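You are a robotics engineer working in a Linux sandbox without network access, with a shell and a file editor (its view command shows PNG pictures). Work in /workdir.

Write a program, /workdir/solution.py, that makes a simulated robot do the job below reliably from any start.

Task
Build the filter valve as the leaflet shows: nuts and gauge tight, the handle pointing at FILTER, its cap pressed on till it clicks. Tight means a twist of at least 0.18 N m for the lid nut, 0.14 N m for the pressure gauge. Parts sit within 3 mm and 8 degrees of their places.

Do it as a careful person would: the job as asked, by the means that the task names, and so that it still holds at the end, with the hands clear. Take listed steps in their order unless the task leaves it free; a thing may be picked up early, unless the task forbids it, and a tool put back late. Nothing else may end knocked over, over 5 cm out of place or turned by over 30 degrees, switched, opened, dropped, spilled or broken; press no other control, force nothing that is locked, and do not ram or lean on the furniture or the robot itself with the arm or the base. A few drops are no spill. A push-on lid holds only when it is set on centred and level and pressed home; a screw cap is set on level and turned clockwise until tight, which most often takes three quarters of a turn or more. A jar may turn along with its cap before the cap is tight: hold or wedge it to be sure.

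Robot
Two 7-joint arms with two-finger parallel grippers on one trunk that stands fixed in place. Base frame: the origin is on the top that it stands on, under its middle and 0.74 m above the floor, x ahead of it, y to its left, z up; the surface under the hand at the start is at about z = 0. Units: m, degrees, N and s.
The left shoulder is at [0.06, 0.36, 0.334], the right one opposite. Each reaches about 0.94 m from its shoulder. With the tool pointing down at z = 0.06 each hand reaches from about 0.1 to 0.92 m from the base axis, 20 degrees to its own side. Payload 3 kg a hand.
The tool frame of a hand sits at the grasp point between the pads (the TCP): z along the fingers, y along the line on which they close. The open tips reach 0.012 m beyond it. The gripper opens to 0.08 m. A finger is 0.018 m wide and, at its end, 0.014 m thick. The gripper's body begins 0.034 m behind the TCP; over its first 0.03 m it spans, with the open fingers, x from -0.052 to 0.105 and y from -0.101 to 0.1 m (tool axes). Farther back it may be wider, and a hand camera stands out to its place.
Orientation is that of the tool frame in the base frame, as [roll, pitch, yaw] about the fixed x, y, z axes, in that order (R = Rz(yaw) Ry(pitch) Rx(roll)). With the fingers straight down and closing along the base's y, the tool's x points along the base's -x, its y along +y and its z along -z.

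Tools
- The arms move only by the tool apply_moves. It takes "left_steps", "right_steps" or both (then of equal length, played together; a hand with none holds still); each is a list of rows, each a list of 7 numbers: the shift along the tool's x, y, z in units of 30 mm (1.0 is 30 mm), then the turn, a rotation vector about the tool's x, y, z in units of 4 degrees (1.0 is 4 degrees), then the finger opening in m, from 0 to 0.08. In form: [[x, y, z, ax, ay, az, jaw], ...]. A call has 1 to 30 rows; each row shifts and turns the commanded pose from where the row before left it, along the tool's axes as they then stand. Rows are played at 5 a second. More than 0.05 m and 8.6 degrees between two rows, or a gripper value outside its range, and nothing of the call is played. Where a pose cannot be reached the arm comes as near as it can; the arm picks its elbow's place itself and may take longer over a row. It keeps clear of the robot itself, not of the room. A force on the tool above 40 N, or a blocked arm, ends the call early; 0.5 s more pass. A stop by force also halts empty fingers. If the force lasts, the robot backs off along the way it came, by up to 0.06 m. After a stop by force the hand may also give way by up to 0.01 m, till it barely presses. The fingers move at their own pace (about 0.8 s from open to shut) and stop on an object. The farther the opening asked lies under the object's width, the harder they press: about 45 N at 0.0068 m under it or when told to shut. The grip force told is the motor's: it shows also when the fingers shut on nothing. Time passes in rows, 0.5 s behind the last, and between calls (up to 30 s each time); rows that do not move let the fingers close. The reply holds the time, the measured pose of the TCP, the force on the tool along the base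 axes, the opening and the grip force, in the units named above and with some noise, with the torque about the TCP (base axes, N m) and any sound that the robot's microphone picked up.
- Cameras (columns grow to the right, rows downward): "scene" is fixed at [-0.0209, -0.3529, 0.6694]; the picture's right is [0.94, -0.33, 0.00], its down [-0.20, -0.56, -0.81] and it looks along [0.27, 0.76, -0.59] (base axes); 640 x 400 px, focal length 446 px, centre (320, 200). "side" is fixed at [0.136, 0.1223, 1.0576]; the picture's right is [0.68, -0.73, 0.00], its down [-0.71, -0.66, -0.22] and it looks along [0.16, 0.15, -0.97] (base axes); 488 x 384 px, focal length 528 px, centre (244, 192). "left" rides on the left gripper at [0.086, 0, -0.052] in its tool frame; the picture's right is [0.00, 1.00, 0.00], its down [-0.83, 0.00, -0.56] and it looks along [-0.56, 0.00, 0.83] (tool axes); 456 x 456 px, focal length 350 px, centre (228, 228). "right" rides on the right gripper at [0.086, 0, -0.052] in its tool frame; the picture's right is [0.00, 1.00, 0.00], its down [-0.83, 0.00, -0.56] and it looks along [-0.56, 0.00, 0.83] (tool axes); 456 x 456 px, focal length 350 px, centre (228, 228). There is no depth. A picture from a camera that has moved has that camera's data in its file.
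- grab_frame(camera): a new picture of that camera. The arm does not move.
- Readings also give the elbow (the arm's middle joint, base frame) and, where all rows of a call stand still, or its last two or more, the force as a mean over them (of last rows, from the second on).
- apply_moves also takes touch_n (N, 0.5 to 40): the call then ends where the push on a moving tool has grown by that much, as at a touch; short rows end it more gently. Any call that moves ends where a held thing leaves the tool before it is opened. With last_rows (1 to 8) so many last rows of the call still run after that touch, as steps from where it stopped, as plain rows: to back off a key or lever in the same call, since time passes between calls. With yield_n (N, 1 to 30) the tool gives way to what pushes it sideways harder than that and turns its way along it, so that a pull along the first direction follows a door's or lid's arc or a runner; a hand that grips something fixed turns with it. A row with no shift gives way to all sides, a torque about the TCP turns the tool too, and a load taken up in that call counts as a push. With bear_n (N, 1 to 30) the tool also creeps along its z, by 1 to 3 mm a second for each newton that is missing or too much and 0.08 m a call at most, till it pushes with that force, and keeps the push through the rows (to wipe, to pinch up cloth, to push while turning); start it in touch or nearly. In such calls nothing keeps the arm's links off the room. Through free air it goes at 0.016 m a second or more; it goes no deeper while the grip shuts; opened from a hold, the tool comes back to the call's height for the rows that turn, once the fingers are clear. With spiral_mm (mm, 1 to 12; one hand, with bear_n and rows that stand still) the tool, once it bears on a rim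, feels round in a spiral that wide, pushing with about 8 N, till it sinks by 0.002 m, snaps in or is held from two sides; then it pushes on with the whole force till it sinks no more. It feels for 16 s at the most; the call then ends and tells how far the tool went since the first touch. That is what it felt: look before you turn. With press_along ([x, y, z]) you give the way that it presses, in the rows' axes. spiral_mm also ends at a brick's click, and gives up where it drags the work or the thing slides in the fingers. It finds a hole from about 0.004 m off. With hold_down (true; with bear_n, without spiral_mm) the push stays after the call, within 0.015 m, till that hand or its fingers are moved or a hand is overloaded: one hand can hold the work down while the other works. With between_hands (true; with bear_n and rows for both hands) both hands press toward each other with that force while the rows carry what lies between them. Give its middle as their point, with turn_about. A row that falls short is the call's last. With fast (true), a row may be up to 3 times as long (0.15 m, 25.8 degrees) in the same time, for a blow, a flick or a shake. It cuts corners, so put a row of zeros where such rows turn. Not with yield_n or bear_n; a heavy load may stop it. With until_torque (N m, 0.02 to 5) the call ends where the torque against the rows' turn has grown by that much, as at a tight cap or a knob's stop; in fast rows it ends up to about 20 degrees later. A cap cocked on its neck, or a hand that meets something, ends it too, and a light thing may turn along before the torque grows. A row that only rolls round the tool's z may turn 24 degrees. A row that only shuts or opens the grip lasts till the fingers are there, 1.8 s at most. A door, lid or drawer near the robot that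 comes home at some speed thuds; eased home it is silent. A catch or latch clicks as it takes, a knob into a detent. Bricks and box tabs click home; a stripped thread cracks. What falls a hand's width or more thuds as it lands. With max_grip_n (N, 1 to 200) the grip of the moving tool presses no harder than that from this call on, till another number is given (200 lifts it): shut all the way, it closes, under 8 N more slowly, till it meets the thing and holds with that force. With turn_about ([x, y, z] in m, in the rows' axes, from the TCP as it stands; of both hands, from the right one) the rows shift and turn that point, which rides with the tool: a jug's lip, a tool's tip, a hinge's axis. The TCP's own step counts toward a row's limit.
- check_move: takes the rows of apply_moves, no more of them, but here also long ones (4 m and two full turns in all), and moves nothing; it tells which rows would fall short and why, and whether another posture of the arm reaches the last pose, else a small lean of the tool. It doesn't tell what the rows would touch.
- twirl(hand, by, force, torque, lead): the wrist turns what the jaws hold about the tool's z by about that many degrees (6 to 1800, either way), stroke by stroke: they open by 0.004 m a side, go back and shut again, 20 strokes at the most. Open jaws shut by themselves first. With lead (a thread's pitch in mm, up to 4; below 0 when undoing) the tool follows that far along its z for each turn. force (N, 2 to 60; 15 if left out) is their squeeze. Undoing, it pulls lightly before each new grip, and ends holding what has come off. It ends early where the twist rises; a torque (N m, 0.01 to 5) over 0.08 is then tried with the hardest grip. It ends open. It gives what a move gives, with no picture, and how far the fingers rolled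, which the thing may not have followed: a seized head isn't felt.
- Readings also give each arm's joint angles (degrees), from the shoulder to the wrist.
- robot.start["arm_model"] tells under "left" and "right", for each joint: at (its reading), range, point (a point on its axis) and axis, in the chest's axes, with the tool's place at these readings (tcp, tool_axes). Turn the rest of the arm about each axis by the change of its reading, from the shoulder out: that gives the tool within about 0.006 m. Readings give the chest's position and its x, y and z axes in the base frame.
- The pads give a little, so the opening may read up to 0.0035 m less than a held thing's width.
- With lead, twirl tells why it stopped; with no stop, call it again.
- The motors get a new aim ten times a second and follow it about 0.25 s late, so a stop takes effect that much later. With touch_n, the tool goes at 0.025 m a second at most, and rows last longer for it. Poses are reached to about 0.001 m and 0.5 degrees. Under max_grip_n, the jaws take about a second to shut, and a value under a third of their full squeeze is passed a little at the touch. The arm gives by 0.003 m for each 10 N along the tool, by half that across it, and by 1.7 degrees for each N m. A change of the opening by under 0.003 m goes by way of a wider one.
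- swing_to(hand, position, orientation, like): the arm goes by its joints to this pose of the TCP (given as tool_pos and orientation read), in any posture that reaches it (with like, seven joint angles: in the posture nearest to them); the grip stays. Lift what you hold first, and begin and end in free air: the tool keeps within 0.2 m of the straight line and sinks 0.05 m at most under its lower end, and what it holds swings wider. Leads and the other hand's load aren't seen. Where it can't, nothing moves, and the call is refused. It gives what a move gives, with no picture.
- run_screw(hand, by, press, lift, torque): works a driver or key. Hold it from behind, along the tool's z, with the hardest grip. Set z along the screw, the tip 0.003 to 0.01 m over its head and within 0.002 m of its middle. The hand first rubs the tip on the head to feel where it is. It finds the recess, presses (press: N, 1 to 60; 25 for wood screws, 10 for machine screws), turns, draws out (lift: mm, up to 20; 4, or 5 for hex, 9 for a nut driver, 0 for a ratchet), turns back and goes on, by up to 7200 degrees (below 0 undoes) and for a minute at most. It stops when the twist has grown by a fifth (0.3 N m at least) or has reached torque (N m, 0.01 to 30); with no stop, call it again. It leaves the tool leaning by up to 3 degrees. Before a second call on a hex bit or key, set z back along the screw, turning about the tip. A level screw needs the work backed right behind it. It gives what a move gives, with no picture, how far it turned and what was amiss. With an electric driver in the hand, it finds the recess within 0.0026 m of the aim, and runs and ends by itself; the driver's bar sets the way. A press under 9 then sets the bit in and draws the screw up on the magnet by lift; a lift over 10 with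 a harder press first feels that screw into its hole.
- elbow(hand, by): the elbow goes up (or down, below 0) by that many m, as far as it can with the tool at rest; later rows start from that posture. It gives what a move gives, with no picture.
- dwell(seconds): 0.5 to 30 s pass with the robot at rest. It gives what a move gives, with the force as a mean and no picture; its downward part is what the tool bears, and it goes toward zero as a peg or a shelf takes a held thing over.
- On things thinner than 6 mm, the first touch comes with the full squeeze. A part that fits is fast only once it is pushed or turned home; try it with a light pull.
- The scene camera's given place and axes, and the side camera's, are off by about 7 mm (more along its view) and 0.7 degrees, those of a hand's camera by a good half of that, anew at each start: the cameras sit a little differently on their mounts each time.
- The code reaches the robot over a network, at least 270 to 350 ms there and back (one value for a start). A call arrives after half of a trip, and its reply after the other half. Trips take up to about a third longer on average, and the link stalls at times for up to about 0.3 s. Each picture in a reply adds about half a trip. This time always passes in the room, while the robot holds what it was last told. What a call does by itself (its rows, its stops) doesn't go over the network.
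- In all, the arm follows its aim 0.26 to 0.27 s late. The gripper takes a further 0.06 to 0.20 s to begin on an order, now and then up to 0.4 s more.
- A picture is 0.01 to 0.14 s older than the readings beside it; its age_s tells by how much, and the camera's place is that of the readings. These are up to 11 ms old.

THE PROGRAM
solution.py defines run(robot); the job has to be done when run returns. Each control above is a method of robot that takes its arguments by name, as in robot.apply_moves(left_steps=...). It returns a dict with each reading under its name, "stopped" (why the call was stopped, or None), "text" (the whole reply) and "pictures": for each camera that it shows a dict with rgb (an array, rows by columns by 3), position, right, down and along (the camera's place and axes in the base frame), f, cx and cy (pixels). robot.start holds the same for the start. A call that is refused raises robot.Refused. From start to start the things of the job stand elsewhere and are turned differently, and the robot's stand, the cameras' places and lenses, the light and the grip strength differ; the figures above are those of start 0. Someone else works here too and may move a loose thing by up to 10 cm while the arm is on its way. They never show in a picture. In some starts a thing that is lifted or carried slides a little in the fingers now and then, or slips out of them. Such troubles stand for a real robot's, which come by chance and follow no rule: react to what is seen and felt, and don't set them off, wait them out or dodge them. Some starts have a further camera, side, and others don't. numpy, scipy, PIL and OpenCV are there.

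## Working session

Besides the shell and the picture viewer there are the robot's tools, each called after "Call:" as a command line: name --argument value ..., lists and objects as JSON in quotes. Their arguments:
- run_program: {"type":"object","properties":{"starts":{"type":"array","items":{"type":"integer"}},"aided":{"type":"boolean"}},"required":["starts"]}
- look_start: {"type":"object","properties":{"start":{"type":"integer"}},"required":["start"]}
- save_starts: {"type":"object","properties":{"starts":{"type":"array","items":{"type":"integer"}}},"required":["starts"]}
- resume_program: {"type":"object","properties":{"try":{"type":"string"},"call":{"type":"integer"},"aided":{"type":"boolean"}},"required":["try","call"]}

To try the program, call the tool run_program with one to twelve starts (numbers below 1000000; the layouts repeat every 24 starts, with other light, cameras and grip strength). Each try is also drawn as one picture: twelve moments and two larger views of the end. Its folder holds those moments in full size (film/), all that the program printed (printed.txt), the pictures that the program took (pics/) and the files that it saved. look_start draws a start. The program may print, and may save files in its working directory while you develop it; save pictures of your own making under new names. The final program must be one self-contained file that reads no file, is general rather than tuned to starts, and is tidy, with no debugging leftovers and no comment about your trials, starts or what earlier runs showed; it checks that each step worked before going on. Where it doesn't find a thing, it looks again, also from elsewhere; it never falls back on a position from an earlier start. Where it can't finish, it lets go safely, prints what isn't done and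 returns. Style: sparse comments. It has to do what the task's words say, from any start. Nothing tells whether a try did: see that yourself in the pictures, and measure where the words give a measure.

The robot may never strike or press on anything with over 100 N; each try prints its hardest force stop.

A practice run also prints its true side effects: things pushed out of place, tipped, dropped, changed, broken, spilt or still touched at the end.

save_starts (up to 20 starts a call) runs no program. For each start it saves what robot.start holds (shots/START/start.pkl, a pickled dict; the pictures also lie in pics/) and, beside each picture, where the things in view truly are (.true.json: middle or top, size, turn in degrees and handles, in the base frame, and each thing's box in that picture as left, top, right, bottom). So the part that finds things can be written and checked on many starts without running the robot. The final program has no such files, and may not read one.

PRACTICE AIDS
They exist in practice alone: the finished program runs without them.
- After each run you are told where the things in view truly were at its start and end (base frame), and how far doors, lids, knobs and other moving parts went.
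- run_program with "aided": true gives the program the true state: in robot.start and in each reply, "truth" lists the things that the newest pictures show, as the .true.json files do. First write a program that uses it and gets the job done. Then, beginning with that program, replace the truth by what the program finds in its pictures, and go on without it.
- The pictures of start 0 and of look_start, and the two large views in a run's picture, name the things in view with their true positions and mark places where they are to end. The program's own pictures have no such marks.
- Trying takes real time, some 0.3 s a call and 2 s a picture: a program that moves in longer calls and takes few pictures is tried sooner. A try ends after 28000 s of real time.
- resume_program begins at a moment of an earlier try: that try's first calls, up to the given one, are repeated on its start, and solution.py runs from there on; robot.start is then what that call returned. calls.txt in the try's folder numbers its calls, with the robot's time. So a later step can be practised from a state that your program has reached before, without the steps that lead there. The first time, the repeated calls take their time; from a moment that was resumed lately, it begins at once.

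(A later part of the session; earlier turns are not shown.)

```bash
cd /workdir; cat src/55_hands.py
```

```text
# ---------------------------------------------------------------- picking and placing

# In mm: width between the pads, height of the TCP and of the pads' contact over the foot, lowest fingertip height.
Grasp = namedtuple("Grasp", "width height contact lowest")
GRASPS = {"gasket": Grasp(22, 18.6, 11.5, 6.2), "rotor": Grasp(10.5, 88, 85, 1.2), "seat": Grasp(34.6, 13.4, 4.5, 1.2),
          "spring": Grasp(29.4, 15, 10, 1.2), "lid": Grasp(49, 55, 49, 1.2), "nut": Grasp(24.6, 15, 9, 1.2),
          "gauge": Grasp(42, 26, 21, 1.2), "collar": Grasp(42.6, 13.4, 4.5, 1.2), "handle": Grasp(30, 15, 10, 1.2),
          "cap": Grasp(24.6, 13.4, 6.5, 1.2)}
STEM_GRASP = Grasp(15, 73, 68, 1.2)
LEANS = (0, -10, 10, -20, 20, 26, -30, -40, -50)
PLAY = 0.012
KEYED = ("gasket", "rotor", "lid", "handle")


def grasp_poses(part, grasp, R, opening, shift=0.0):
    """Hover and grip poses for the given tool axes; `shift` sets the pads back from the part's middle."""
    p = part.at(z=grasp.contact) - (grasp.height - grasp.contact) / 1000 * R[:, 2] - shift * R[:, 2] * [1, 1, 0]
    p[2] = max(p[2], grasp.lowest / 1000 - (finger_points(opening) @ R[2]).min())
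    return descent(p, R, 0.035 if part.kind == "rotor" else 0.06)


class Handler(Lookout):
    def proper_grasps(self, part, opening):
        """Grasps from straight above, from which the part can be fitted."""
        yaws = part.yaw + np.array([90, 270]) if part.kind in ("rotor", "handle") else np.arange(0, 360, 15)
        costs = np.zeros(len(yaws))
        if part.kind in ("lid", "handle"):
            there = self.body.at(z=200)
            slacks = [self.arm.kin.slack(self.arm.kin.postures(there, R)).min(1).max(initial=0)
                      for R in tool_axes(yaws - part.yaw + self.body.yaw)]
            costs = 3 * np.clip(1 - np.array(slacks) / 30, 0, 1) ** 2
        grasp = GRASPS[part.kind]
        return [Option(grasp_poses(part, grasp, R, opening), cost, (grasp, True)) for R, cost in zip(tool_axes(yaws), costs)]

    def makeshift_grasps(self, part, opening):
        """Grasps for a part that lies awkwardly, good only for standing it up elsewhere."""
        grasp, axis = STEM_GRASP if part.kind == "rotor" else GRASPS[part.kind], part.R[:, 2]
        if part.kind == "handle":
            yaws, rolls = heading(part.R[:, 1]) + np.array([0, 180]), (0, -8, 8, -15, 15, -22, 22)
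        else:
            yaws, rolls = heading(axis) + np.arange(0, 360, 15), (0,)
        options = []
        for lean, roll in ((lean, roll) for lean in LEANS for roll in rolls):
            for R in tool_axes(yaws, lean, roll):
                x, y, z = axis @ R
                if abs(y) > 0.4:
                    continue
                shortfall = max(abs(wrap(np.degrees(np.arctan2(-x, -z)) + 13)) - 37, 0)
                for shift in (0, 0.004) if abs(lean) > 25 and part.upright else (0,):
                    poses = grasp_poses(part, grasp, R, opening, shift)
                    if part.upright or distance((poses[1][0] + PALM @ R.T - part.p) @ part.R, part.shape.solids, 0.01).min() > 0.005:
                        cost = 3 + abs(lean) / 20 + 6 * abs(y) + shortfall / 6 + 300 * shift
                        options.append(Option(poses, cost, (grasp, False)))
        return options

    def grasps(self, part):
        """All ways to grip a loose part, and the opening for them."""
        opening = max(GRASPS[part.kind].width, STEM_GRASP.width) / 1000 + PLAY + 0.006 * (not part.upright)
        return self.makeshift_grasps(part, opening) + (self.proper_grasps(part, opening) if part.upright else []), opening

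    def pick(self, part):
        """Grip and lift a loose part."""
        arm, kind, (options, opening) = self.arm, part.kind, self.grasps(part)
        ((hover, _), (p, R)), _, (grasp, proper) = arm.approach(options, opening, skip=[part])
        back = np.linalg.norm(hover - p)
        if part.upright:
            p, R = self.aim_at(part, p, R, kind == "handle" or (kind == "rotor" and proper))
        arm.move(p - 0.03 * R[:, 2], R, jaw=opening)
        if arm.line(p - (arm.pose[0] - arm.aim[0]) * [1, 1, 0], step=0.005, touch_n=5):
            if np.linalg.norm(arm.pose[0] - p) > 0.002:
                raise Misplaced(part, "the fingers met something")
        place, axes = arm.pose
        arm.grip(0.0)
        note("gripped", kind, proper, arm.gap * 1000, arm.read("gripper_force"), arm.read("ft_force"), "tilt", np.degrees(np.arccos(-R[2, 2])))
        if abs(arm.gap * 1000 - grasp.width) > (4 if proper else 6):
            raise Misplaced(part, f"the fingers did not close on the {kind} as they should")
        held_axes = axes.T @ part.R
        if not part.upright:
            held_axes = from_rotvec(np.degrees(held_axes[1, 2]) * np.cross([0, 1, 0], held_axes[:, 2])) @ held_axes
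        contact = axes.T @ (part.at(z=grasp.contact) - place) * [1, 0, 1]
        self.carry(part, contact - held_axes[:, 2] * grasp.contact / 1000, held_axes, grasp.width)
        if proper:
            self.learn_hold(arm.shot())
        arm.draw_back(back)

    def aim_at(self, part, p, R, follow_turn):
        """Measure the part from the hovering hand, and correct the grip pose for it."""
        self.arm.grip(0.08)
        place, yaw = part.p, part.yaw
        quality = settle(self.arm.shot(), part, 0.009, [self.body])
        note("located", part.kind, part.p, part.yaw, quality, "moved", (part.p - place)[:2] * 1000, wrap(part.yaw - yaw, PERIODS.get(part.kind, 1)))
        if quality < 0.35:
            part.p = place
            raise Misplaced(part, f"the {part.kind} has been moved")
        spin = wrap(part.yaw - yaw, PERIODS[part.kind]) if follow_turn else 0.0
        if abs(spin) > 10:
            raise Trouble(f"the {part.kind} has been turned")
        return part.p + turn(2, spin) @ (p - place), turn(2, spin) @ R

    def carry(self, part, offset, axes, width):
        self.held, self.hold, self.width = part, (offset, axes), width
        self.sure, self.looks = part.upright, None
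        self.room.parts.remove(part)
        self.arm.load, self.arm.upward = offset + part.shape.footprint @ axes.T, axes[:, 2]

    def empty_hand(self):
        self.held, self.arm.load = None, np.zeros((0, 3))

    def pick_any(self, kind):
        """Pick the handiest part of a kind; if a neighbour hems it in, that one is put elsewhere first."""
        for part in sorted(self.loose(kind), key=lambda part: np.linalg.norm(part.p - self.body.p)):
            try:
                return self.pick(part)
            except OutOfReach:
                if self.held:
                    raise
        others = [other for other in self.room.parts if other is not part]
        hand = part.p + np.vstack([reach * unit(ALL_YAWS[::3]) + [0, 0, z] for reach, z in ((0.03, 0.005), (0.07, 0.05))])
        gaps = [distance((hand - other.p) @ other.R, other.shape.solids, 0.1).min() for other in others]
        if min(gaps) > 0.02 or others[np.argmin(gaps)] is self.body:
            raise OutOfReach(f"the {kind} cannot be reached")
        self.pick(others[np.argmin(gaps)])

    def take(self, kind):
        """Get a part of this kind properly into the hand."""
        for _ in range(8):
            if self.held and self.held.kind == kind and self.looks:
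                return
            if self.held:
                self.set_aside()
            self.find_missing(kind)
            self.pick_any(kind)
        raise Trouble(f"the {kind} cannot be taken upright")

    def resting_grip(self):
        """Tool axes and height that set the held part down as upright as the table allows, or else on its side."""
        offset, axes = self.hold
        hand, hull = np.vstack([PALM, finger_points(self.arm.gap + PLAY)]), offset + self.held.shape.hull @ axes.T
        for tilt in np.outer([0, 8, 16, 24, 32, 90, 100, 110, 120], [1, -1]).ravel():
            R = from_rotvec(tilt * axes[1]) @ axes.T
            lowest_hand, lowest_part = (hand @ R[2]).min() - 0.001, (hull @ R[2]).min()
            if R[2, 2] < -0.62 and lowest_hand > lowest_part - 0.003:
                return R, -min(lowest_hand, lowest_part)
        return tool_axes(0), -min((hull @ tool_axes(0)[2]).min(), -0.013)

    def set_aside(self):
        """Put the held part down where the upright hand can take it."""
        arm, part = self.arm, self.held
        axes, height = self.resting_grip()
        spots = self.room.grid[::3, ::3].reshape(-1, 3)
        reach = np.linalg.norm((spots - arm.kin.shoulder)[:, :2], axis=1)
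        spots, reach = (a[(reach > 0.27) & (reach < 0.6) & (spots[:, 0] > 0.14)] for a in (spots, reach))
        room = np.minimum(self.room.clearance(spots + [0, 0, 0.004]) - part.shape.radius,
                          self.room.clearance(spots + [0, 0, 0.05]) - 0.07)
        cost = (3 * np.clip(1 - room / 0.05, 0, 2) ** 2 + np.linalg.norm(spots - arm.pose[0], axis=1)
                + 10 * np.maximum(0.33 - reach, 0) + 10 * np.maximum(0.2 - spots[:, 0], 0))
        options = []
        for k in [k for k in np.argsort(cost) if room[k] > 0.006][:16]:
            for R in turn(2, ALL_YAWS[::2]) @ axes:
                p = self.tool_for(spots[k], R) * [1, 1, 0] + [0, 0, height]
                options.append(Option([(p + [0, 0, 0.04], R), (p, R)], cost[k]))
        arm.approach(options, arm.gap + PLAY)
        self.put_down()

    def put_down(self):
        """Lower the held part on to the table and let go of it."""
        arm, part = self.arm, self.held
        for height, step, touch in ((0.006, 0.008, 5), (-0.003, 0.001, 3)):
            self.held_at(arm.pose)
            drop = (part.p[2] + part.shape.hull @ part.R[2]).min() - height
            if drop > 0.001 and arm.line(arm.aim[0] - [0, 0, drop], step=step, ease=step > 0.001, touch_n=touch):
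                break
        self.check_grip()
        self.held_at(arm.pose)
        note("put down", part.kind, part.p * 1000, part.R[2, 2])
        if self.sure:
            part.p, part.R = part.p * [1, 1, 0], turn(2, part.yaw)
            self.room.parts.append(part)
        else:
            self.last_seen[part.kind] = [part.p]
        self.let_go(0.05)

    def let_go(self, rise):
        self.arm.grip(min(self.arm.gap + PLAY, 0.08))
        self.empty_hand()
        self.arm.draw_back(rise)

    def seen_slide(self, shot, slides, spins):
        """How far the held part shows out along the fingers, its axes there and the quality of the match."""
        part, R = self.held_at(shot.tool), shot.tool[1]
        start = part.p
        search(shot, part, np.outer(slides, R[:, 2]) / 1000, turn(2, spins if part.kind in PERIODS else [0]))
        quality = fit([shot], part, [1, 2] + [4] * (part.kind == "handle") + [5] * (part.kind in PERIODS), frame=R)
        return (part.p - start) @ R[:, 2], R.T @ part.R, quality

    def learn_hold(self, shot):
        """Remember how the part shows in the fingers while it still stands on the table."""
        offset, axes = self.hold
        spins = np.arange(-180, 180, 15) if self.held.kind == "spring" else [0]
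        slide, seen, quality = self.seen_slide(shot, [-0.5, 0, 0.5], spins)
        self.hold = offset, axes @ turn(2, heading((axes.T @ seen)[:, 0]))
        self.looks = np.clip(slide, -0.001, 0.001), quality
        note("hold", self.held.kind, offset * 1000, "seen", slide * 1000, rotvec(seen @ axes.T).round(1), quality)

    def check_hold(self, shot):
        """Follow the part if it has slid in the fingers."""
        (offset, axes), (bias, usual) = self.hold, self.looks
        spins = np.arange(-30, 31, 15) if self.held.kind == "spring" else np.arange(-4, 5, 2)
        slide, seen, quality = self.seen_slide(shot, np.arange(-3, 12.1, 0.4), spins)
        twist = rotvec(seen @ axes.T)
        note("slid", self.held.kind, (slide - bias) * 1000, twist.round(1), quality, usual)
        if quality < 0.55 * usual:
            self.sure, self.looks = False, None
            raise Trouble(f"the {self.held.kind} does not sit in the fingers as it should")
        self.hold = (offset + [0, 0, (slide - bias) * (abs(slide - bias) > 0.0008)],
                     from_rotvec(twist * [0, abs(twist[1]) > 1.5, 1]) @ axes)

    def check_grip(self):
        if self.arm.gap * 1000 < 0.6 * self.width:
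            raise Trouble(f"the {self.held.kind} slipped out of the fingers")

    def tool_for(self, foot, R):
        return foot - R @ self.hold[0]

    def foot_height(self):
        p, R = self.arm.pose
        return 1000 * (p + R @ self.hold[0])[2]

    def level(self, R):
        """The tool's axes nearest to R in which the held part is upright and turned like the body."""
        axes = R @ self.hold[1]
        yaw = heading((axes[:, 0] + np.cross(axes[:, 1], [0, 0, 1])))
        if self.held.kind in KEYED:
            yaw += wrap(self.body.yaw - yaw, PERIODS[self.held.kind])
        return turn(2, yaw) @ self.hold[1].T

    def bring(self, kind, spot, entry, final, sweep=0):
        """Hover with a part over a spot of the body, turned like the body; returns the tool's axes."""
        self.take(kind)
        arm, body = self.arm, self.body
        yaws = body.yaw + np.arange(0, 360, PERIODS[kind]) if kind in KEYED else ALL_YAWS
        options = [Option(stroke_poses(self.tool_for(body.at(*spot, final), R), R, (entry - final + 24) / 1000, sweep))
                   for R in turn(2, yaws) @ self.hold[1].T]
        R = arm.approach(options, arm.gap + PLAY, skip=[body] * (not sweep)).poses[0][1]
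        arm.move(*arm.aim)
        shot = arm.shot()
        self.check_grip()
        self.check_hold(shot)
        self.measure_body(shot)
        return self.level(R)

    def lower(self, spot, R, gates, final, press):
        """Lower the held part over `spot`, slowly at the heights where it has to enter; tells whether it touched."""
        arm, lag = self.arm, np.zeros(3)
        stages = [(gates[0] + 13, 3), (gates[0] + 5, 2)]
        for gate in gates:
            stages += [(gate + 3, 3), (gate - 3, 1)]
        stages += [(final + 2.5, 3), (final - 5, 1)] if press else [(final, 3)]
        for z, step in stages:
            if self.foot_height() < z + 2.2:
                continue
            goal = self.tool_for(self.body.at(*spot, z), R)
            stopped = arm.line(goal - lag, R, step=step / 1000, ease=False, touch_n=8)
            note("  down", float(z), self.foot_height(), ((arm.pose[0] - goal) * 1000)[:2].round(1), arm.read("ft_force"), bool(stopped))
            if stopped:
                self.check_grip()
                return True
            lag = 0.5 * (arm.pose[0] - arm.aim[0]) * [1, 1, 0]
        return False

    def bear(self, R, angles=(0, 0, 0, 0), **how):
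        """Bear on the held part, turning it by the given angles; tells whether it sank."""
        arm, before = self.arm, self.foot_height()
        foot = arm.aim[0] + arm.aim[1] @ self.hold[0]
        stops = [(self.tool_for(foot, axes), axes, arm.jaw) for axes in turn(2, angles) @ R]
        arm.call("apply_moves", **arm.rows(stops), **how)
        arm.aim = arm.pose
        note("  bore", str(how), float(angles[-1]), before, self.foot_height(), (arm.pose[0] + arm.pose[1] @ self.hold[0] - foot)[:2] * 1000, rotvec(arm.pose[1] @ R.T).round(1), arm.read("ft_force"))
        self.check_grip()
        return self.foot_height() < before - 1.2

    def coax(self, R, keyed):
        """Get a stuck part to sink, by giving way or by turning it to and fro."""
        return self.bear(R, bear_n=8, yield_n=2) or keyed and any(
            self.bear(R, np.linspace(first, last, abs(last - first) + 1), bear_n=3)
            for first, last in ((0, 3), (3, -3), (-3, 7), (7, -7), (-7, 14), (14, -14), (-14, 0)))

    def insert(self, spot, R, gates, final, press=True):
        """Lower the held part till it rests at `final` mm, or with no `press` till it is there in free air."""
        arm, kind = self.arm, self.held.kind
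        for _ in range(4):
            if not self.lower(spot, R, gates, final, press) and press:
                raise Trouble(f"the {kind} met nothing where it should rest")
            if self.foot_height() > final + 1.5:
                self.check_hold(arm.shot())
            if self.foot_height() > final + 1.5:
                if not self.coax(R, kind in ("gasket", "lid", "handle") and self.foot_height() < gates[0] - 4):
                    break
                self.body.p = self.body.p + (self.held_at(arm.pose).p - self.body.at(*spot)) * [1, 1, 0]
                R = turn(2, rotvec(arm.pose[1] @ R.T)[2]) @ R
            if self.foot_height() < final + 1.5:
                return R
        raise Trouble(f"the {kind} did not go into its place")

    def stand_off(self, height):
        """Let go, rise till the TCP is `height` mm over the table and take a picture."""
        self.let_go(height / 1000 - self.arm.aim[0][2])
        self.arm.grip(0.08)
        return self.arm.shot()


def stroke_poses(p, R, back, sweep):
    """Down to a place, and there clockwise through `sweep` degrees."""
    return [(p + [0, 0, back], R)] + [(p, turn(2, -angle) @ R) for angle in np.arange(0, sweep + 1, 30)]
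```

```bash
cd /workdir; cat src/60_job.py
```

```text
# ---------------------------------------------------------------- moving and holding the body

# Where the right hand can hold the body: place and width (mm).
HOLDS = {"post": ((*POST, 50), 21.6), "port": ((0, 85, 31), 49)}
PARKED = np.array([-65.0, 0, 0, 108, 0, 72, -45])
RETIRED = np.array([-25.0, -25, 0, 135, 0, 70, -45])


class Mover(Handler):
    def __init__(self, robot):
        super().__init__(robot)
        self.steadied, self.poor_places = None, []
        # Rolled any farther, the right forearm would stand in the left hand's way.
        self.helper.kin.limits[4, 1] = 90

    def reach(self, places, arm=None):
        return np.linalg.norm((places - (arm or self.arm).kin.shoulder)[..., :2], axis=-1)

    def retire(self):
        """Take the empty left hand up and out of the right one's way."""
        if not self.held and abs(self.arm.q - RETIRED).max() > 10:
            self.arm.travel(RETIRED)

    def park_helper(self):
        helper = self.helper
        if self.steadied:
            self.retire()
            helper.grip(min(helper.gap + PLAY, 0.08))
            self.steadied, helper.aim = None, helper.pose
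            helper.draw_back(0.06)
        if abs(helper.q - PARKED).max() > 25 and not helper.travel(PARKED):
            raise Trouble("the right arm cannot be parked")

    def body_grips(self):
        """Tool poses in the body's frame that grip it, each with its width (mm), and the lifts that they allow."""
        lifts = (0.008, 0.026, 0.04)
        if "rotor" not in self.fitted:
            return [(0.0575 * unit(side) + [0, 0, 0.066], tool_axes(side + way), 5)
                    for side in (0, 90, 180, 270) for way in (90, -90)], lifts
        if "lid" not in self.fitted:
            return ([(0.085 * unit(side) + [0, 0, 0.031], tool_axes(side, 28), 49) for side in (0, 90, 180)]
                    + [(np.array([*POST, 58]) / 1000, tool_axes(270), 21.6)]), (0.0,)
        nuts = sum(kind == "nut" and at[2] < 77 for kind, at in self.fitted.values())
        yaws = (90, 270) if "handle" in self.fitted else ALL_YAWS[::2]
        return ([(np.array([0, 0, 0.119]), R, 49) for R in tool_axes(yaws)],
                lifts if nuts > 2 else (0.0, *lifts[1:]) if nuts == 2 else (0.0,))

    def body_way(self, place, spin, lifts):
        """Poses of the body along a clear arc round the arm's stand, or None."""
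        body, base, foot = self.body, self.arm.kin.shoulder * [1, 1, 0], self.body.shape.footprint
        length = np.linalg.norm(place - body.p)
        share = np.linspace(0, 1, int(max(length / 0.013, abs(spin) / 7)) + 2)
        bearings = heading(body.p - base) + share * wrap(heading(place - base) - heading(body.p - base))
        axes = turn(2, body.yaw + share * spin)
        for lift in lifts:
            for bow in (0.0, 0.12 * length, 0.2 * length):
                radii = np.interp(share, [0, 1], [self.reach(body.p), self.reach(place)]) - bow * np.sin(np.pi * share)
                middles = base + radii[:, None] * unit(bearings) + [0, 0, lift]
                gaps = self.room.clearance(middles[:, None] + foot @ axes.transpose(0, 2, 1), [body], 0.01)
                if gaps.min() > min(0.007, gaps[0].min() - 0.001) and radii.min() > min(0.27, radii[0] - 0.001):
                    return list(zip(middles, axes))
        return None

    def body_ways(self, places, yaws, lifts):
        """Clear ways to the roomiest and nearest of the given poses, with their costs."""
        body = self.body
        outline = places[:, None] + body.shape.footprint @ turn(2, yaws).transpose(0, 2, 1)
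        room = self.room.clearance(outline + [0, 0, 0.004], [body], 0.05).min(1)
        above = self.room.clearance(places[:, None] + 0.18 * unit(ALL_YAWS[::3]) + [0, 0, 0.122], self.room.parts).min(1)
        cost = (3 * np.clip(1 - room / 0.05, 0, 1) ** 2 + np.clip(1 - above / 0.03, 0, 2) ** 2 + 3 * (above < 0.004)
                + 2 * np.linalg.norm(places - body.p, axis=1) + abs(wrap(yaws - body.yaw)) / 400)
        for palm_end in (handle.at(x) for handle in self.loose("handle") for x in (-100, 100)):
            cost += 3 * np.clip(1 - np.linalg.norm(outline - palm_end, axis=2).min(1) / 0.05, 0, 1)
        ways = []
        for k in [k for k in np.argsort(cost) if room[k] > 0.01][:80]:
            short = wrap(yaws[k] - body.yaw)
            for spin in [short] + [short - 360 * np.sign(short)] * int(abs(short) > 120):
                way = self.body_way(places[k], spin, lifts)
                if way:
                    ways.append((way, cost[k] + 10 * way[0][0][2]))
            if len(ways) >= 6:
                break
        return ways

    def move_body(self, places, yaws):
        """Carry or slide the body to one of the given poses."""
        arm, body, options = self.arm, self.body, []
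        self.park_helper()
        grips, lifts = self.body_grips()
        for way, cost in self.body_ways(places, yaws, lifts):
            onward = [way[int(k)] for k in np.linspace(0, len(way) - 1, 6).round()]
            options += [Option(descent(body.p + body.R @ at, body.R @ axes, 0.05) + [(p + R @ at, R @ axes) for p, R in onward],
                               cost + (width < 49), (way, at, axes, width)) for at, axes, width in grips]
        way, at, axes, width = arm.approach(options, grips[0][2] / 1000 + PLAY, skip=[body]).detail
        arm.grip(0.08)
        self.measure_body(arm.shot())
        p, R = body.p + body.R @ at, body.R @ axes
        arm.move(p - 0.03 * R[:, 2], R, jaw=width / 1000 + PLAY + 0.004)
        if arm.line(p, step=0.005, touch_n=5):
            raise BodyMoved("the fingers met something")
        arm.grip(0.0)
        note("gripped the body", arm.gap * 1000, "goal", way[-1][0], heading(way[-1][1][:, 0]))
        if abs(arm.gap * 1000 - width) > 3.5:
            raise BodyMoved("the fingers did not close on the body as they should")
        self.carry(body, -axes.T @ at, axes.T, width)
        arm.move(p + [0, 0, way[0][0][2]], step=0.006)
        if arm.play([(p + R @ at, R @ axes, 0.0) for p, R in way + way[-1:]]):
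            raise Trouble("the valve was stopped on its way")
        self.put_down()
        arm.grip(0.08)
        self.measure_body(arm.shot())

    def free_places(self, nearest):
        places = self.room.grid[::2, ::2].reshape(-1, 3)
        usable = (self.reach(places) > nearest) & (self.reach(places) < 0.6) & (places[:, 0] > 0.18)
        for poor in self.poor_places:
            usable &= np.linalg.norm(places - poor, axis=1) > 0.03
        return places[usable]

    def shift_body(self, nearest=0.35):
        """Set the body on a roomier place close by."""
        self.poor_places.append(self.body.p)
        places, turns = self.free_places(nearest), (0, -25, 25, -50, 50)
        places = places[np.linalg.norm(places - self.body.p, axis=1) < 0.22]
        self.move_body(np.repeat(places, len(turns), 0), self.body.yaw + np.tile(turns, len(places)))

    def present(self, name):
        """Set the body where both arms reach it, with the named hold toward the right one."""
        helper, body, at = self.helper, self.body, HOLDS[name][0]

        def suits(places, yaws, slack):
            toward = helper.kin.shoulder - places
            askew = wrap(yaws + heading(at) - np.degrees(np.arctan2(toward[..., 1], toward[..., 0])))
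            return ((abs(askew) < 16 + 400 * slack) & (self.reach(places) > 0.39 - slack)
                    & (abs(self.reach(places, helper) - 0.575) < 0.135 + slack))

        if not suits(body.p, body.yaw, 0.015):
            places = self.free_places(0.36)
            places, yaws = np.repeat(places, 24, 0), np.tile(np.arange(0, 360, 15), len(places))
            self.move_body(*(a[suits(places, yaws, 0.0)] for a in (places, yaws)))

    def steady(self, name):
        """Have the right hand hold the body."""
        if self.steadied == name:
            return
        self.park_helper()
        self.present(name)
        helper, body, (at, width) = self.helper, self.body, HOLDS[name]
        self.retire()
        options = [Option(descent(body.at(*at), tool_axes(body.yaw + heading(at), lean), 0.06), abs(lean - 28) / 10)
                   for lean in (10, 16, 20, 24, 28, 32, 36)]
        p, R = helper.approach(options, (width + 16) / 1000).poses[1]
        helper.grip((width + 16) / 1000)
        self.steadied = name
        helper.move(p - 0.03 * R[:, 2])
        if helper.line(p, step=0.005, touch_n=5):
            raise BodyMoved("the right hand met something")
        helper.grip(0.0, 25)
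        note("steadied", helper.gap * 1000, helper.read("ft_force"), helper.q)
        if abs(helper.gap * 1000 - width) > 3.5:
            raise BodyMoved("the right hand did not close on the body as it should")


# ---------------------------------------------------------------- the job

AXIS, STEM_TOP, CAP_SEAT = (0, 0), 149.5, 142
# name: kind, heights at which it has to enter, height where the hand leaves it, height where it ends (mm)
STACK = {"gasket": ("gasket", [66], 44, 44), "rotor": ("rotor", [66], 49, 49),
         "lower seat": ("seat", [STEM_TOP - 5], 108, 73), "spring": ("spring", [STEM_TOP - 5], 108, 81),
         "upper seat": ("seat", [STEM_TOP - 5], 108, 100), "lid": ("lid", [104, 76], 60, 60),
         "collar": ("collar", [STEM_TOP - 5], 116, 116), "handle": ("handle", [STEM_TOP - 5], 124, 124)}
# Heights (mm) of the stud's top, of the part set on and of the part home; its torque (N m) and squeeze (N);
# where the body is held meanwhile.
Thread = namedtuple("Thread", "kind spot top rest seat torque squeeze hold")
THREADS = {**{f"nut {k + 1}": Thread("nut", stud, 82, 78.8, 74, 0.27, 200, "post" if stud[1] > 0 else "port")
              for k, stud in enumerate(STUDS)},
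           "gauge": Thread("gauge", POST, 68.5, 66.3, 61.6, 0.24, 20, "port")}
NUTS = [name for name, thread in THREADS.items() if thread.kind == "nut"]
PITCH, SWEEP, TRIES = 1.25, 90, 8


class Job(Mover):
    def begin(self):
        for arm in (self.arm, self.helper):
            p = arm.aim[0]
            arm.move([min(p[0], 0.5), p[1], max(p[2], 0.36)], step=0.04, ease=False, jaw=0.08)
        self.park_helper()
        self.survey()

    def place_body(self):
        """Shift the empty body if it stands too near the arm, or hems in a part that is needed before the lid."""
        near = [part for part in self.loose() if part.kind in ("seat", "spring") and np.linalg.norm(part.p - self.body.p) < 0.2]
        if self.reach(self.body.p) < 0.29 or not all(self.arm.plans(*self.grasps(part), skip=[part]) for part in near):
            with suppress(OutOfReach):
                self.shift_body(0.33)

    def stack(self, name):
        """Fit a part on the valve's axis; returns how far it is turned from the body."""
        (kind, gates, left_at, ends_at), shot = STACK[name], None
        if name not in self.fitted:
            R = self.bring(kind, AXIS, 1000 * self.body.shape.height, left_at)
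            self.insert(AXIS, R, gates, left_at, left_at == ends_at)
            self.record(name, kind, (*AXIS, ends_at))
            shot = self.stand_off(1000 * self.body.shape.height + 25)
        return self.confirm(name, shot)[1]

    def reach_for(self, options, at, grasp):
        """Bring the open fingers round a fitted part; returns the tool's axes."""
        arm, opening = self.arm, grasp.width / 1000 + PLAY
        R = arm.approach(options, opening).poses[0][1]
        arm.grip(0.08)
        self.measure_body(arm.shot())
        p = self.body.at(*at[:2], at[2] + grasp.height)
        arm.move(p + [0, 0, 0.025], jaw=opening)
        if arm.line(p - (arm.pose[0] - arm.aim[0]) * [1, 1, 0], step=0.005, touch_n=5):
            raise Trouble("the fingers met something")
        return R

    def fit_handle(self):
        """Fit the handle and turn it till it points at FILTER."""
        arm, grasp, at = self.arm, GRASPS["handle"], (*AXIS, STACK["handle"][3])
        for _ in range(3):
            twist = self.stack("handle")
            if abs(twist) < 3.5:
                return
            options = [Option(descent(self.body.at(z=at[2] + grasp.height), R, 0.04))
                       for R in tool_axes(self.body.yaw + twist + np.array([90, 270]))]
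            R = self.reach_for(options, at, grasp)
            arm.grip(0.0)
            arm.play([(arm.aim[0], axes, 0.0) for axes in turn(2, np.linspace(0, -twist, 8)) @ R])
            self.let_go(0.04)
        raise Trouble("the handle does not point at FILTER")

    def holds_fast(self):
        """Whether the held part resists a light pull."""
        arm, (p, R) = self.arm, self.arm.aim
        for lift in (0.003, 0.006):
            arm.play([(p + [0, 0, lift], R, 0.0)] * 4)
            if arm.read("ft_force")[2] < -3:
                arm.line(p, step=0.002, ease=False, touch_n=8)
                return True
        return False

    def turning_options(self, name):
        thread = THREADS[name]
        p = self.body.at(*thread.spot, thread.seat + GRASPS[thread.kind].height)
        return [Option(stroke_poses(p, R, 0.03, SWEEP)) for R in tool_axes(ALL_YAWS)]

    def turn_till(self, stops, torque, squeeze):
        stopped = self.arm.play(stops, until_torque=torque, max_grip_n=squeeze)
        note("  turned", len(stops), torque, self.arm.read("ft_force"), self.arm.read("moment"), self.arm.gap * 1000, str(stopped))
        if stopped and "torque" not in stopped:
            raise Trouble("the turning hand was stopped")
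        return bool(stopped)

    def strokes(self, thread, R, count):
        """Screw the part down by quarter turns with a new grip for each; tells whether it met resistance."""
        grasp, p, stops = GRASPS[thread.kind], self.arm.aim[0], []
        opening = grasp.width / 1000 + 0.008
        for stroke in range(1, count + 1):
            poses = [(p, R @ turn(2, angle)) for angle in np.linspace(0, SWEEP, 5)]
            p = np.r_[p[:2], max(p[2] - PITCH * SWEEP / 360e3, (thread.seat + grasp.height) / 1000)]
            stops += [(*pose, 0.0) for pose in poses + poses[-1:]]
            # The torque stop needs a call that ends with a forward stroke.
            if stroke % 3 and stroke < count:
                stops += [(*pose, opening) for pose in poses[::-1] + [(p, R)]]
            elif self.turn_till(stops, 0.1, thread.squeeze):
                return True
            else:
                self.regrip(thread, p, R)
                stops = []
        return False

    def regrip(self, thread, p, R):
        """Open, and turn back to the start of a stroke."""
        angle, opening = rotvec(R.T @ self.arm.aim[1])[2], GRASPS[thread.kind].width / 1000 + 0.008
        back = [(self.arm.aim[0], axes, opening) for axes in self.arm.aim[1] @ turn(2, np.linspace(0, -angle, int(abs(angle) / 23) + 2))]
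        if self.arm.play(back + [(p, R, opening)] * 2):
            raise Trouble("the fingers met something")

    def start_thread(self, name):
        """Set a nut or the gauge on its stud and screw it most of the way down."""
        thread = THREADS[name]
        kind, spot, grasp = thread.kind, thread.spot, GRASPS[thread.kind]
        if name in self.fitted:
            height = self.confirm(name, leeway=6)[0]
            R = self.reach_for(self.turning_options(name), (*spot, height), grasp)
        else:
            R, height = self.bring(kind, spot, thread.top, thread.seat, SWEEP), thread.rest
            try:
                self.insert(spot, R, [thread.top], height)
            except Trouble:
                if not self.holds_fast():
                    raise
            self.record(name, kind, (*spot, height))
            self.empty_hand()
            R = tool_axes(heading(self.arm.aim[1][:, 0]))
            self.regrip(thread, self.body.at(*spot, height + grasp.height), R)
        self.strokes(thread, R, int(max(height - thread.seat - 0.9, 0) / PITCH * 360 / SWEEP))
        self.record(name, kind, (*spot, thread.seat + 1))
        height = self.confirm(name, self.stand_off(STEM_TOP - 15), 5.5)[0]
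        self.record(name, kind, (*spot, max(height, thread.seat)))
        if height > thread.rest - 1.8:
            raise Trouble(f"the {kind} has not run down its thread")

    def start_if_handy(self, name):
        """Start a nut now if the hand has room to turn it; if not, it waits till the body has been moved."""
        plans = self.arm.plans(self.turning_options(name), 0.036)
        if plans and plans[0][0] < 4:
            self.start_thread(name)

    def tighten(self, name):
        """Turn a nut or the gauge home with the body held, till it meets its torque twice running."""
        arm, thread = self.arm, THREADS[name]
        if name not in self.fitted:
            self.park_helper()
            self.present(thread.hold)
            self.start_thread(name)
        self.steady(thread.hold)
        R = self.reach_for(self.turning_options(name), self.fitted[name][1], GRASPS[thread.kind])
        p = np.r_[arm.aim[0][:2], (thread.seat + GRASPS[thread.kind].height) / 1000]

        def wring(torque):
            angles = np.arange(rotvec(R.T @ arm.aim[1])[2], SWEEP, 3.0)
            return self.turn_till([(p, axes, 0.0) for axes in R @ turn(2, angles)], torque, thread.squeeze)

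        if not self.strokes(thread, R, 18):
            raise Trouble(f"the {thread.kind} turns without coming tight")
        for share in (1.0, 1.0, 0.82, 0.82):
            self.regrip(thread, p, R)
            if wring(share * thread.torque) and wring(0.82 * thread.torque):
                break
        else:
            raise Trouble(f"the {thread.kind} does not come tight")
        self.record(name, thread.kind, (*thread.spot, thread.seat))
        self.confirm(name, self.stand_off(STEM_TOP - 15))

    def press_cap(self):
        arm, shot = self.arm, None
        if "cap" not in self.fitted:
            R = self.bring("cap", AXIS, STEM_TOP, CAP_SEAT)
            arm.heard = False
            self.lower(AXIS, R, [STEM_TOP], CAP_SEAT, True)
            if not arm.heard:
                self.check_hold(arm.shot())
                if self.foot_height() < STEM_TOP - 1:
                    arm.line(arm.aim[0] - [0, 0, 0.014], step=0.001, ease=False, touch_n=24)
            note("cap", arm.heard, self.foot_height())
            if not arm.heard and not self.holds_fast():
                raise Trouble("the cap did not click")
            self.record("cap", "cap", (*AXIS, CAP_SEAT))
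            shot = self.stand_off(STEM_TOP + 40)
        self.confirm("cap", shot)

    # ------------------------------------------------------------ running the steps

    def back_out(self):
        """After a mishap: draw the hand clear, and notice whether the part is still in it."""
        arm, part = self.arm, self.held
        arm.aim = arm.pose
        arm.play([(*arm.aim, 0.0 if part else min(arm.gap + PLAY, 0.08))] * 3)
        p, R = arm.aim
        if part and arm.gap * 1000 < 0.6 * self.width:
            self.last_seen[part.kind] = [p]
            if part is self.body:
                part.p, part.R = self.held_at(arm.aim).p * [1, 1, 0], turn(2, part.yaw)
                self.room.parts.append(part)
            self.empty_hand()
        elif part and part is self.body:
            return self.put_down()
        near = self.body and np.linalg.norm((p - self.body.p)[:2]) < 0.13
        clear = (self.body.shape.height if near else 0.05) + 0.025 + (self.hold[0][2] if self.held else 0.012)
        if p[2] < clear:
            arm.line(p - min(clear - p[2], 0.14) * R[:, 2], step=0.005)
        if not self.held:
            arm.grip(0.08)

    def recover(self, trouble, attempt):
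        """Get back to where a step can be tried again, in another way if that can be done."""
        self.arm.tried.append(self.arm.target)
        if isinstance(trouble, Misplaced):
            self.room.parts.remove(trouble.part)
            self.last_seen[trouble.part.kind] = [trouble.part.p]
        elif isinstance(trouble, BodyMoved):
            self.last_seen["body"] = []
        self.back_out()
        self.park_helper()
        if self.body is None:
            return
        cramped = isinstance(trouble, OutOfReach) and (attempt or not self.held)
        if self.held and (attempt % 2 or isinstance(trouble, (BodyMoved, OutOfReach))):
            self.set_aside()
        self.find_missing()
        if cramped:
            self.shift_body()

    def attempt(self, step, *names):
        trouble, self.arm.tried = None, []
        for attempt in range(TRIES):
            try:
                if trouble:
                    self.recover(trouble, attempt - 1)
                return step(*names)
            except Missing:
                raise
            except Trouble as new:
                note("TROUBLE", step.__name__, *names, str(new))
                trouble = new
        raise trouble

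    def withdraw(self):
        """Put down whatever is still held and take both hands clear."""
        for action in (self.back_out, self.park_helper, lambda: self.held and self.set_aside(),
                       lambda: self.held and self.put_down(), self.retire):
            with suppress(Trouble):
                action()

    def steps(self):
        return ([("finding the parts", self.begin), ("placing the body", self.place_body)]
                + [(name, self.stack, name) for name in list(STACK)[:6]]
                + [(name, self.start_if_handy, name) for name in NUTS]
                + [(f"tightening {name}", self.tighten, name) for name in NUTS[::-1]]
                + [("gauge", self.start_thread, "gauge"), ("tightening the gauge", self.tighten, "gauge"),
                   ("letting go of the body", self.park_helper), ("collar", self.stack, "collar"),
                   ("handle", self.fit_handle), ("cap", self.press_cap)])


def run(robot):
    job = Job(robot)
    steps = job.steps()
    try:
        while steps:
            job.attempt(*steps[0][1:])
            del steps[0]
        print("The filter valve is built.")
    except Trouble as trouble:
        print(f"Stopped because {trouble}. Not done: {', '.join(step[0] for step in steps)}.")
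    finally:
        job.withdraw()


def note(*things):
    pass
```

```bash
cd /workdir; cat dev/devjob.py dev/droptest.py dev/kfake.py; cat dev/fake.py | head -150; cat lg.py
```

```text
import sys, time, pickle, numpy as np
import sol
from sol import *
LOG=open('log.txt','w',buffering=1); T0=time.time(); SHOTS=[]; CTX={}
def fmt(v):
    if isinstance(v,np.ndarray): return '['+' '.join(fmt(float(x)) for x in v.ravel())+']'
    if isinstance(v,(float,np.floating)): return '%.4f'%v if abs(v)<1 and CTX.get('fine') else '%.3g'%v if abs(v)<1 else '%.1f'%v
    if isinstance(v,str): return v[:110]
    return str(v)
def note(*a):
    r=CTX.get('robot'); print('#%d/%d'%(r.n,len(SHOTS)-1) if r else '',*map(fmt,a),file=LOG)
sol.note=note
class Spy:
    def __init__(s,robot): s.r=robot; s.n=0; s.truth=robot.start.get('truth'); s.start=robot.start; s.Refused=robot.Refused; CTX['robot']=s; s.calls=open('spy.txt','w',buffering=1); s.gap=.08
    def __getattr__(s,name):
        def f(**k):
            t=time.time()
            try: r=getattr(s.r,name)(**k)
            except s.r.Refused as e: print('REFUSED',name,e,k if name=='swing_to' else '',file=s.calls); note('refused',name,str(e)); raise
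            s.n+=1
            if r.get('truth'): s.truth=r['truth']
            s.gap=r.get('left_finger_gap',s.gap)
            if name=='grab_frame':
                p=dict(r['pictures'][k['camera']]); p.update(tag=str(s.n)+' '+sys._getframe(2).f_code.co_name,held=getattr(CTX['job'].held,'kind',None),truth=r.get('truth'),gap=s.gap,mount=CTX['job'].arm.mount.copy() if 'job' in CTX else None); SHOTS.append(p)
            extra={a:b for a,b in r.items() if not a.startswith(('right_','chest','left joints')) and a not in('text','truth','pictures','left_elbow','taken')}
            print(s.n,name,'%.1fs'%(time.time()-t),{a:(len(b) if a.endswith('steps') else b) for a,b in k.items() if a not in('position','orientation','like')},extra,file=s.calls)
            for a,b in extra.items():
                if not a.startswith(('left_','clock','stopped','every row','right joints','hardest')): note('   >>',a,b)
            return r
        return f
def save(): pickle.dump(SHOTS,open('shots.pkl','wb')); note('real time',time.time()-T0)
KIND={'filter valve body':'body','spider gasket':'gasket','valve rotor':'rotor','spring seat':'seat','valve spring':'spring','valve lid':'lid','thrust collar':'collar','valve handle':'handle','lid nut':'nut','stem cap':'cap','pressure gauge':'gauge'}
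OFF={'body':9.5,'lid':-3.5,'handle':-27.75}
def true_parts(truth):
    out=[]
    for t in truth:
        if t['name'] in KIND:
            k=KIND[t['name']]; p=Part(k,t['centre'],t['yaw']); p.p=p.at(0,OFF.get(k,0)); p.t=t; out.append(p)
    return out
def show_truth(*kinds):
    job=CTX['job']; T=true_parts(CTX['robot'].truth); b=[p for p in T if p.kind=='body']
    b=b[0] if b else job.body
    note('TRUE body',b.p[:2]*1000,b.yaw,'|',*[f"{p.kind} {fmt((b.R.T@(p.p-b.p)*1000)[:2].round())} z{p.t['foot_top_z'][0]*1000:.0f}-{p.t['foot_top_z'][1]*1000:.0f} y{wrap(p.yaw-b.yaw):.0f} t{p.t['tilt']};" for p in T if p.kind in kinds and np.linalg.norm(p.p-b.p)<.12])
import os,glob
def checkpoint(name,J):
    r=CTX['robot']; J.arm.robot=J.helper.robot=None
    pickle.dump((J,r.n,r.truth,0),open(f'ck_{name}.pkl','wb')); J.arm.robot=J.helper.robot=r; None
def restore(run,name,robot):
    J,n,truth,sol_=pickle.load(open(f'/workdir/runs/{run}/ck_{name}.pkl','rb'))
    r=Spy(robot); r.n=n; r.truth=robot.start.get('truth') or truth; J.arm.robot=J.helper.robot=r; CTX['job']=J; return J,r
def truth_line():
    """true places of what is on the body"""
    show_truth(*[k for k in COUNTS if k!='body'])
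def run_steps(J,r,first=0,last=99):
    import traceback
    try:
        for k,(label,step,*names) in enumerate(J.steps()):
            if k<first or k>last: continue
            note('=====',k,label,J.arm.state['clock'])
            J.attempt(step,*names)
            if r.truth and k: truth_line()
            checkpoint(str(k),J)
        note('DONE',J.arm.state['clock'])
    except Trouble as e: note('GAVE UP',str(e))
    except Exception: print(traceback.format_exc(),file=LOG)
    finally: save()
def start(robot):
    r=Spy(robot); J=Job(r); CTX['job']=J; return J,r
from devjob import *
import json
def drops(robot,plan):
    J,r=start(robot); A=J.arm
    try:
        J.attempt(J.begin); checkpoint('0',J); used=[]
        for kind,tilt,h in plan:
            try:
                part=min([p for p in J.loose(kind) if not any(p is u for u in used)],key=lambda p:-J.reach(p.p) if kind!='nut' else J.reach(p.p))
                lean=0 if tilt<=60 else -40
                g0=J.grasps
                if lean:
                    def g(part):
                        o,op=g0(part); return [x for x in o if abs(x.poses[1][1][2,0]-np.sin(np.radians(40)))<.05],op
                    J.grasps=g
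                try: J.pick(part)
                finally: J.grasps=g0
                spots=J.room.grid[::3,::3].reshape(-1,3); spots=spots[(J.reach(spots)>.3)&(J.reach(spots)<.62)&(spots[:,0]>.16)&(spots[:,1]>-.1)]
                room=J.room.clearance(spots+[0,0,.004]); ks=np.argsort(-room)[:3]
                L=tilt+lean
                opts=[Option([(spots[k]+[0,0,.2],tool_axes(y,0)),(spots[k]+[0,0,.19],tool_axes(y,L/2)),(spots[k]+[0,0,max(h+.05,.12*(tilt>100))],tool_axes(y,L))]) for k in ks for y in ALL_YAWS[::2]]
                o=A.approach(opts,.06); A.move(*o.poses[1]); A.move(*o.poses[2]); A.grip(.08); J.empty_hand(); A.move(*o.poses[1]); A.move(*o.poses[0])
                note('dropped',kind,tilt,o.poses[2][0],A.state.get('heard'))
                s=J.view(o.poses[2][0]*[1,1,0],.43,ALL_YAWS[::2],(-34,-24))
                T=[t for t in r.truth if KIND.get(t['name'])==kind and not any(np.linalg.norm(np.array(t['centre'][:2])-q.p[:2])<.035 for q in J.loose(kind))]
                if not T: note('not seen'); continue
                t=T[0]; note('TRUTH',kind,json.dumps({k:t[k] for k in('centre','tilt','foot_top_z')}))
                part.p=np.r_[t['centre'][:2],0]; part.R=np.eye(3); J.room.parts.append(part); used.append(part)
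                big=part.shape.radius>.04
                for yaw in (0,120,240):
                    try: J.view(np.array(t['centre']),.24 if big else .19,yaw+np.arange(-50,51,20),(-4,-14))
                    except OutOfReach: note('no view')
            except Trouble as e:
                note('TROUBLE',kind,str(e)); J.back_out()
                if J.held: J.set_aside()
        list(J.overviews(LOOKOUTS)); checkpoint('end',J)
    except Exception:
        import traceback; print(traceback.format_exc(),file=LOG)
    finally: save()
A_=[('nut',90,.04),('nut',125,.06),('cap',125,.05),('gauge',90,.05),('spring',90,.04),('rotor',60,.08),('seat',90,.05),('collar',125,.05),('handle',50,.05),('lid',90,.07),('gasket',120,.08),('nut',125,.1)]
B_=[('nut',130,.03),('cap',90,.03),('gauge',130,.05),('spring',60,.1),('rotor',110,.08),('lid',130,.08),('nut',90,.08),('gasket',60,.06),('seat',130,.08)]
from fake import *
import sys
def make(n,verbose=False):
    r=Fake(n); J=Job(r); A=J.arm; A.state.update(r.st('right',PARK)); J.room.parts=true_parts(layout(n)); J.room.set_heights(true_heights(J.room,n))
    J.body=b=[p for p in J.room.parts if p.kind=='body'][0]; J.middle=b.p; out=[]
    def play(stops,arm,**k):
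        q=arm.q[None]
        for p,R,j in stops: q,ok=arm.kin.follow(q,p,R,1)
        arm.state.update(r.st(arm.hand,q[0])); arm.aim,arm.jaw=stops[-1][:2],stops[-1][2]
        f=sys._getframe(2)
        if not arm.jaw and not arm.was:
            while f.f_code.co_name not in('pick','move_body','steady','start_thread','tighten'): f=f.f_back
            arm.shut=(f.f_locals['grasp'].width if 'grasp' in f.f_locals else f.f_locals.get('width',24.6))/1000
        arm.state[arm.hand+"_finger_gap"]=arm.jaw or arm.shut; arm.was=not arm.jaw
    for a in(A,J.helper): a.shut=0; a.was=False; a.play=lambda s,a=a,**k:play(s,a); a.shot=lambda:None
    J.measure_body=J.check_hold=lambda *a:None; J.seen_on_body=lambda s,k,at,*a:(at[2],0,.9); sol.settle=lambda *a:.9
    J.confirm=lambda name,*a,**k:(J.fitted[name][1][2],0)
    def lh(s): J.looks=(0,.9)
    J.learn_hold=lh
    J.turn_till=lambda *a,**k:True
    def lower(spot,R,gates,final,press):
        A.line(J.tool_for(b.at(*spot,final),R),R,ease=False); A.heard=True; return bool(press)
    J.lower=lower
    sw=r.swing_to; stat=[]
    def swing_to(hand,position,orientation,like):
        if J.held:
            q=np.linspace(A.q,like,6); p,R=A.kin.tool(q); stat.append((np.degrees(np.arccos((R@A.upward)[:,2].clip(-1,1))).max(),p[:,2].max()))
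        return sw(hand,position,orientation,like)
    r.swing_to=swing_to
    def note(*a):
        if a[0]=='gripped the body': out.append('MOVE%s %d'%(a[3][:2].round(2),a[4]))
        if a[0]=='gripped' and not a[2]: out.append('%s-tilt%d'%(a[1],round(a[-1])))
        if a[0]=='TROUBLE': out.append('!%s:'%a[-2]+a[-1][:28])
    sol.note=note
    return r,J,out,stat
if __name__=='__main__':
  sol.TRIES=4
  for n in map(int,sys.argv[1:]):
    r,J,out,stat=make(n); t0=time.time()
    for label,step,*names in J.steps()[1:]:
        stat.clear(); k=len(out)
        try: J.attempt(step,*names)
        except Trouble as e:
            out.append('FAILED '+label); break
        if stat and (max(s[0] for s in stat)>25 or max(s[1] for s in stat)>.3 or len(stat)>9): out.append('%s:%d/%d°/%d;'%(label.split()[-1][:3],len(stat),max(s[0] for s in stat),100*max(s[1] for s in stat)))
    print(n,J.middle[:2].round(2),*out,'swings',r.swings,'%.0fs'%(time.time()-t0),flush=True)
import pickle, numpy as np, time
from sol import *
import sol
from truth import layout
KIND={'filter valve body':'body','spider gasket':'gasket','valve rotor':'rotor','spring seat':'seat','valve spring':'spring','valve lid':'lid','thrust collar':'collar','valve handle':'handle','lid nut':'nut','stem cap':'cap','pressure gauge':'gauge'}
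OFF={'body':9.5,'lid':-3.5,'handle':-27.75}
def true_parts(truth):
    out=[]
    for t in truth:
        if t['name'] in KIND:
            k=KIND[t['name']]; p=Part(k,t['centre'],t['yaw']); p.p=p.at(0,OFF.get(k,0)); p.t=t; out.append(p)
    return out
class Fake:
    class Refused(Exception): pass
    def __init__(s,n):
        s.start=pickle.load(open(f'/workdir/shots/{n}/start.pkl','rb')); s.kin={h:Kinematics(s.start,h) for h in('left','right')}; s.swings=0
    def st(s,hand,q):
        p,R=s.kin[hand].tool(q)
        return {'stopped':None,f'{hand}_joint angles':list(q),f'{hand}_tool_pos':p,f'{hand}_orientation':Rotation.from_matrix(R).as_euler('xyz',degrees=True)}
    def swing_to(s,hand,position,orientation,like): s.swings+=1; return s.st(hand,np.array(like))
    def check_move(s,**k): return {'text':'ok'}
PARK=PARKED
def true_heights(room,n):
    """leaflet and cartons follow the table's shift"""
    L=layout(n); X,Y=room.grid[...,0],room.grid[...,1]; H=np.zeros(X.shape)
    c=[t for t in L if t['name'] not in KIND and ('leaflet' in t['name'] or 'carton' in t['name'])]
    body=[t for t in L if 'body' in t['name']][0]
    if c:
        t=c[0]; off={'filter valve leaflet':(.008,.375),'carton of backwash hose':(0,-.05),'carton of filter cartridges':(0,.76)}[t['name']]
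        dx,dy=t['centre'][0]-off[0],t['centre'][1]-off[1]
    else: dx,dy=.655,0 if body['centre'][1]>.45 else -.3
    H=np.where(abs(Y-dy-.375)<.22,np.clip((X-dx+.09)*1.4,0,.27),0)
    for y,w in((-.05,.17),(.76,.145)): H=np.where((abs(Y-dy-y)<w)&(X>dx-.093),np.clip((X-dx+.09)*1.4,.125,.27),H)
    return H
import sys,re
# lg.py run [from-step] [to-step] [-v]: compact log
f=[a for a in sys.argv[2:] if a[0]!='-']; lo=int(f[0]) if f else 0; hi=int(f[1]) if len(f)>1 else 99; v='-v' in sys.argv
step=0; t=[]; last=None; nref=0
for l in open('/workdir/runs/%s/log.txt'%sys.argv[1]):
    l=l.rstrip(); m=re.search(r'===== (\d+)',l)
    if m: step=int(m.group(1))
    if not lo<=step<=hi or 'so far' in l: continue
    if 'refused' in l: nref+=1; continue
    if nref: print('   refused x%d'%nref); nref=0
    if '  tighten' in l:
        w=l.replace('[','').replace(']','').split(); t.append('%s:%s'%(w[2],w[9])); continue
    if t: print('   tq',*t); t=[]
    if not v and (('  down' in l and 'False' in l) or ('  stroke' in l and l.endswith('None'))): continue
    if 'TRUE' in l:
        head,rest=l.split('|'); items=[i.strip() for i in rest.split(';') if i.strip()]
        new=[i for i in items if not last or i.split()[0]+i.split(' z')[1] not in last]; last=[i.split()[0]+i.split(' z')[1] for i in items]; l=head+'| '+'; '.join(new)
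    print(l[:200])
```

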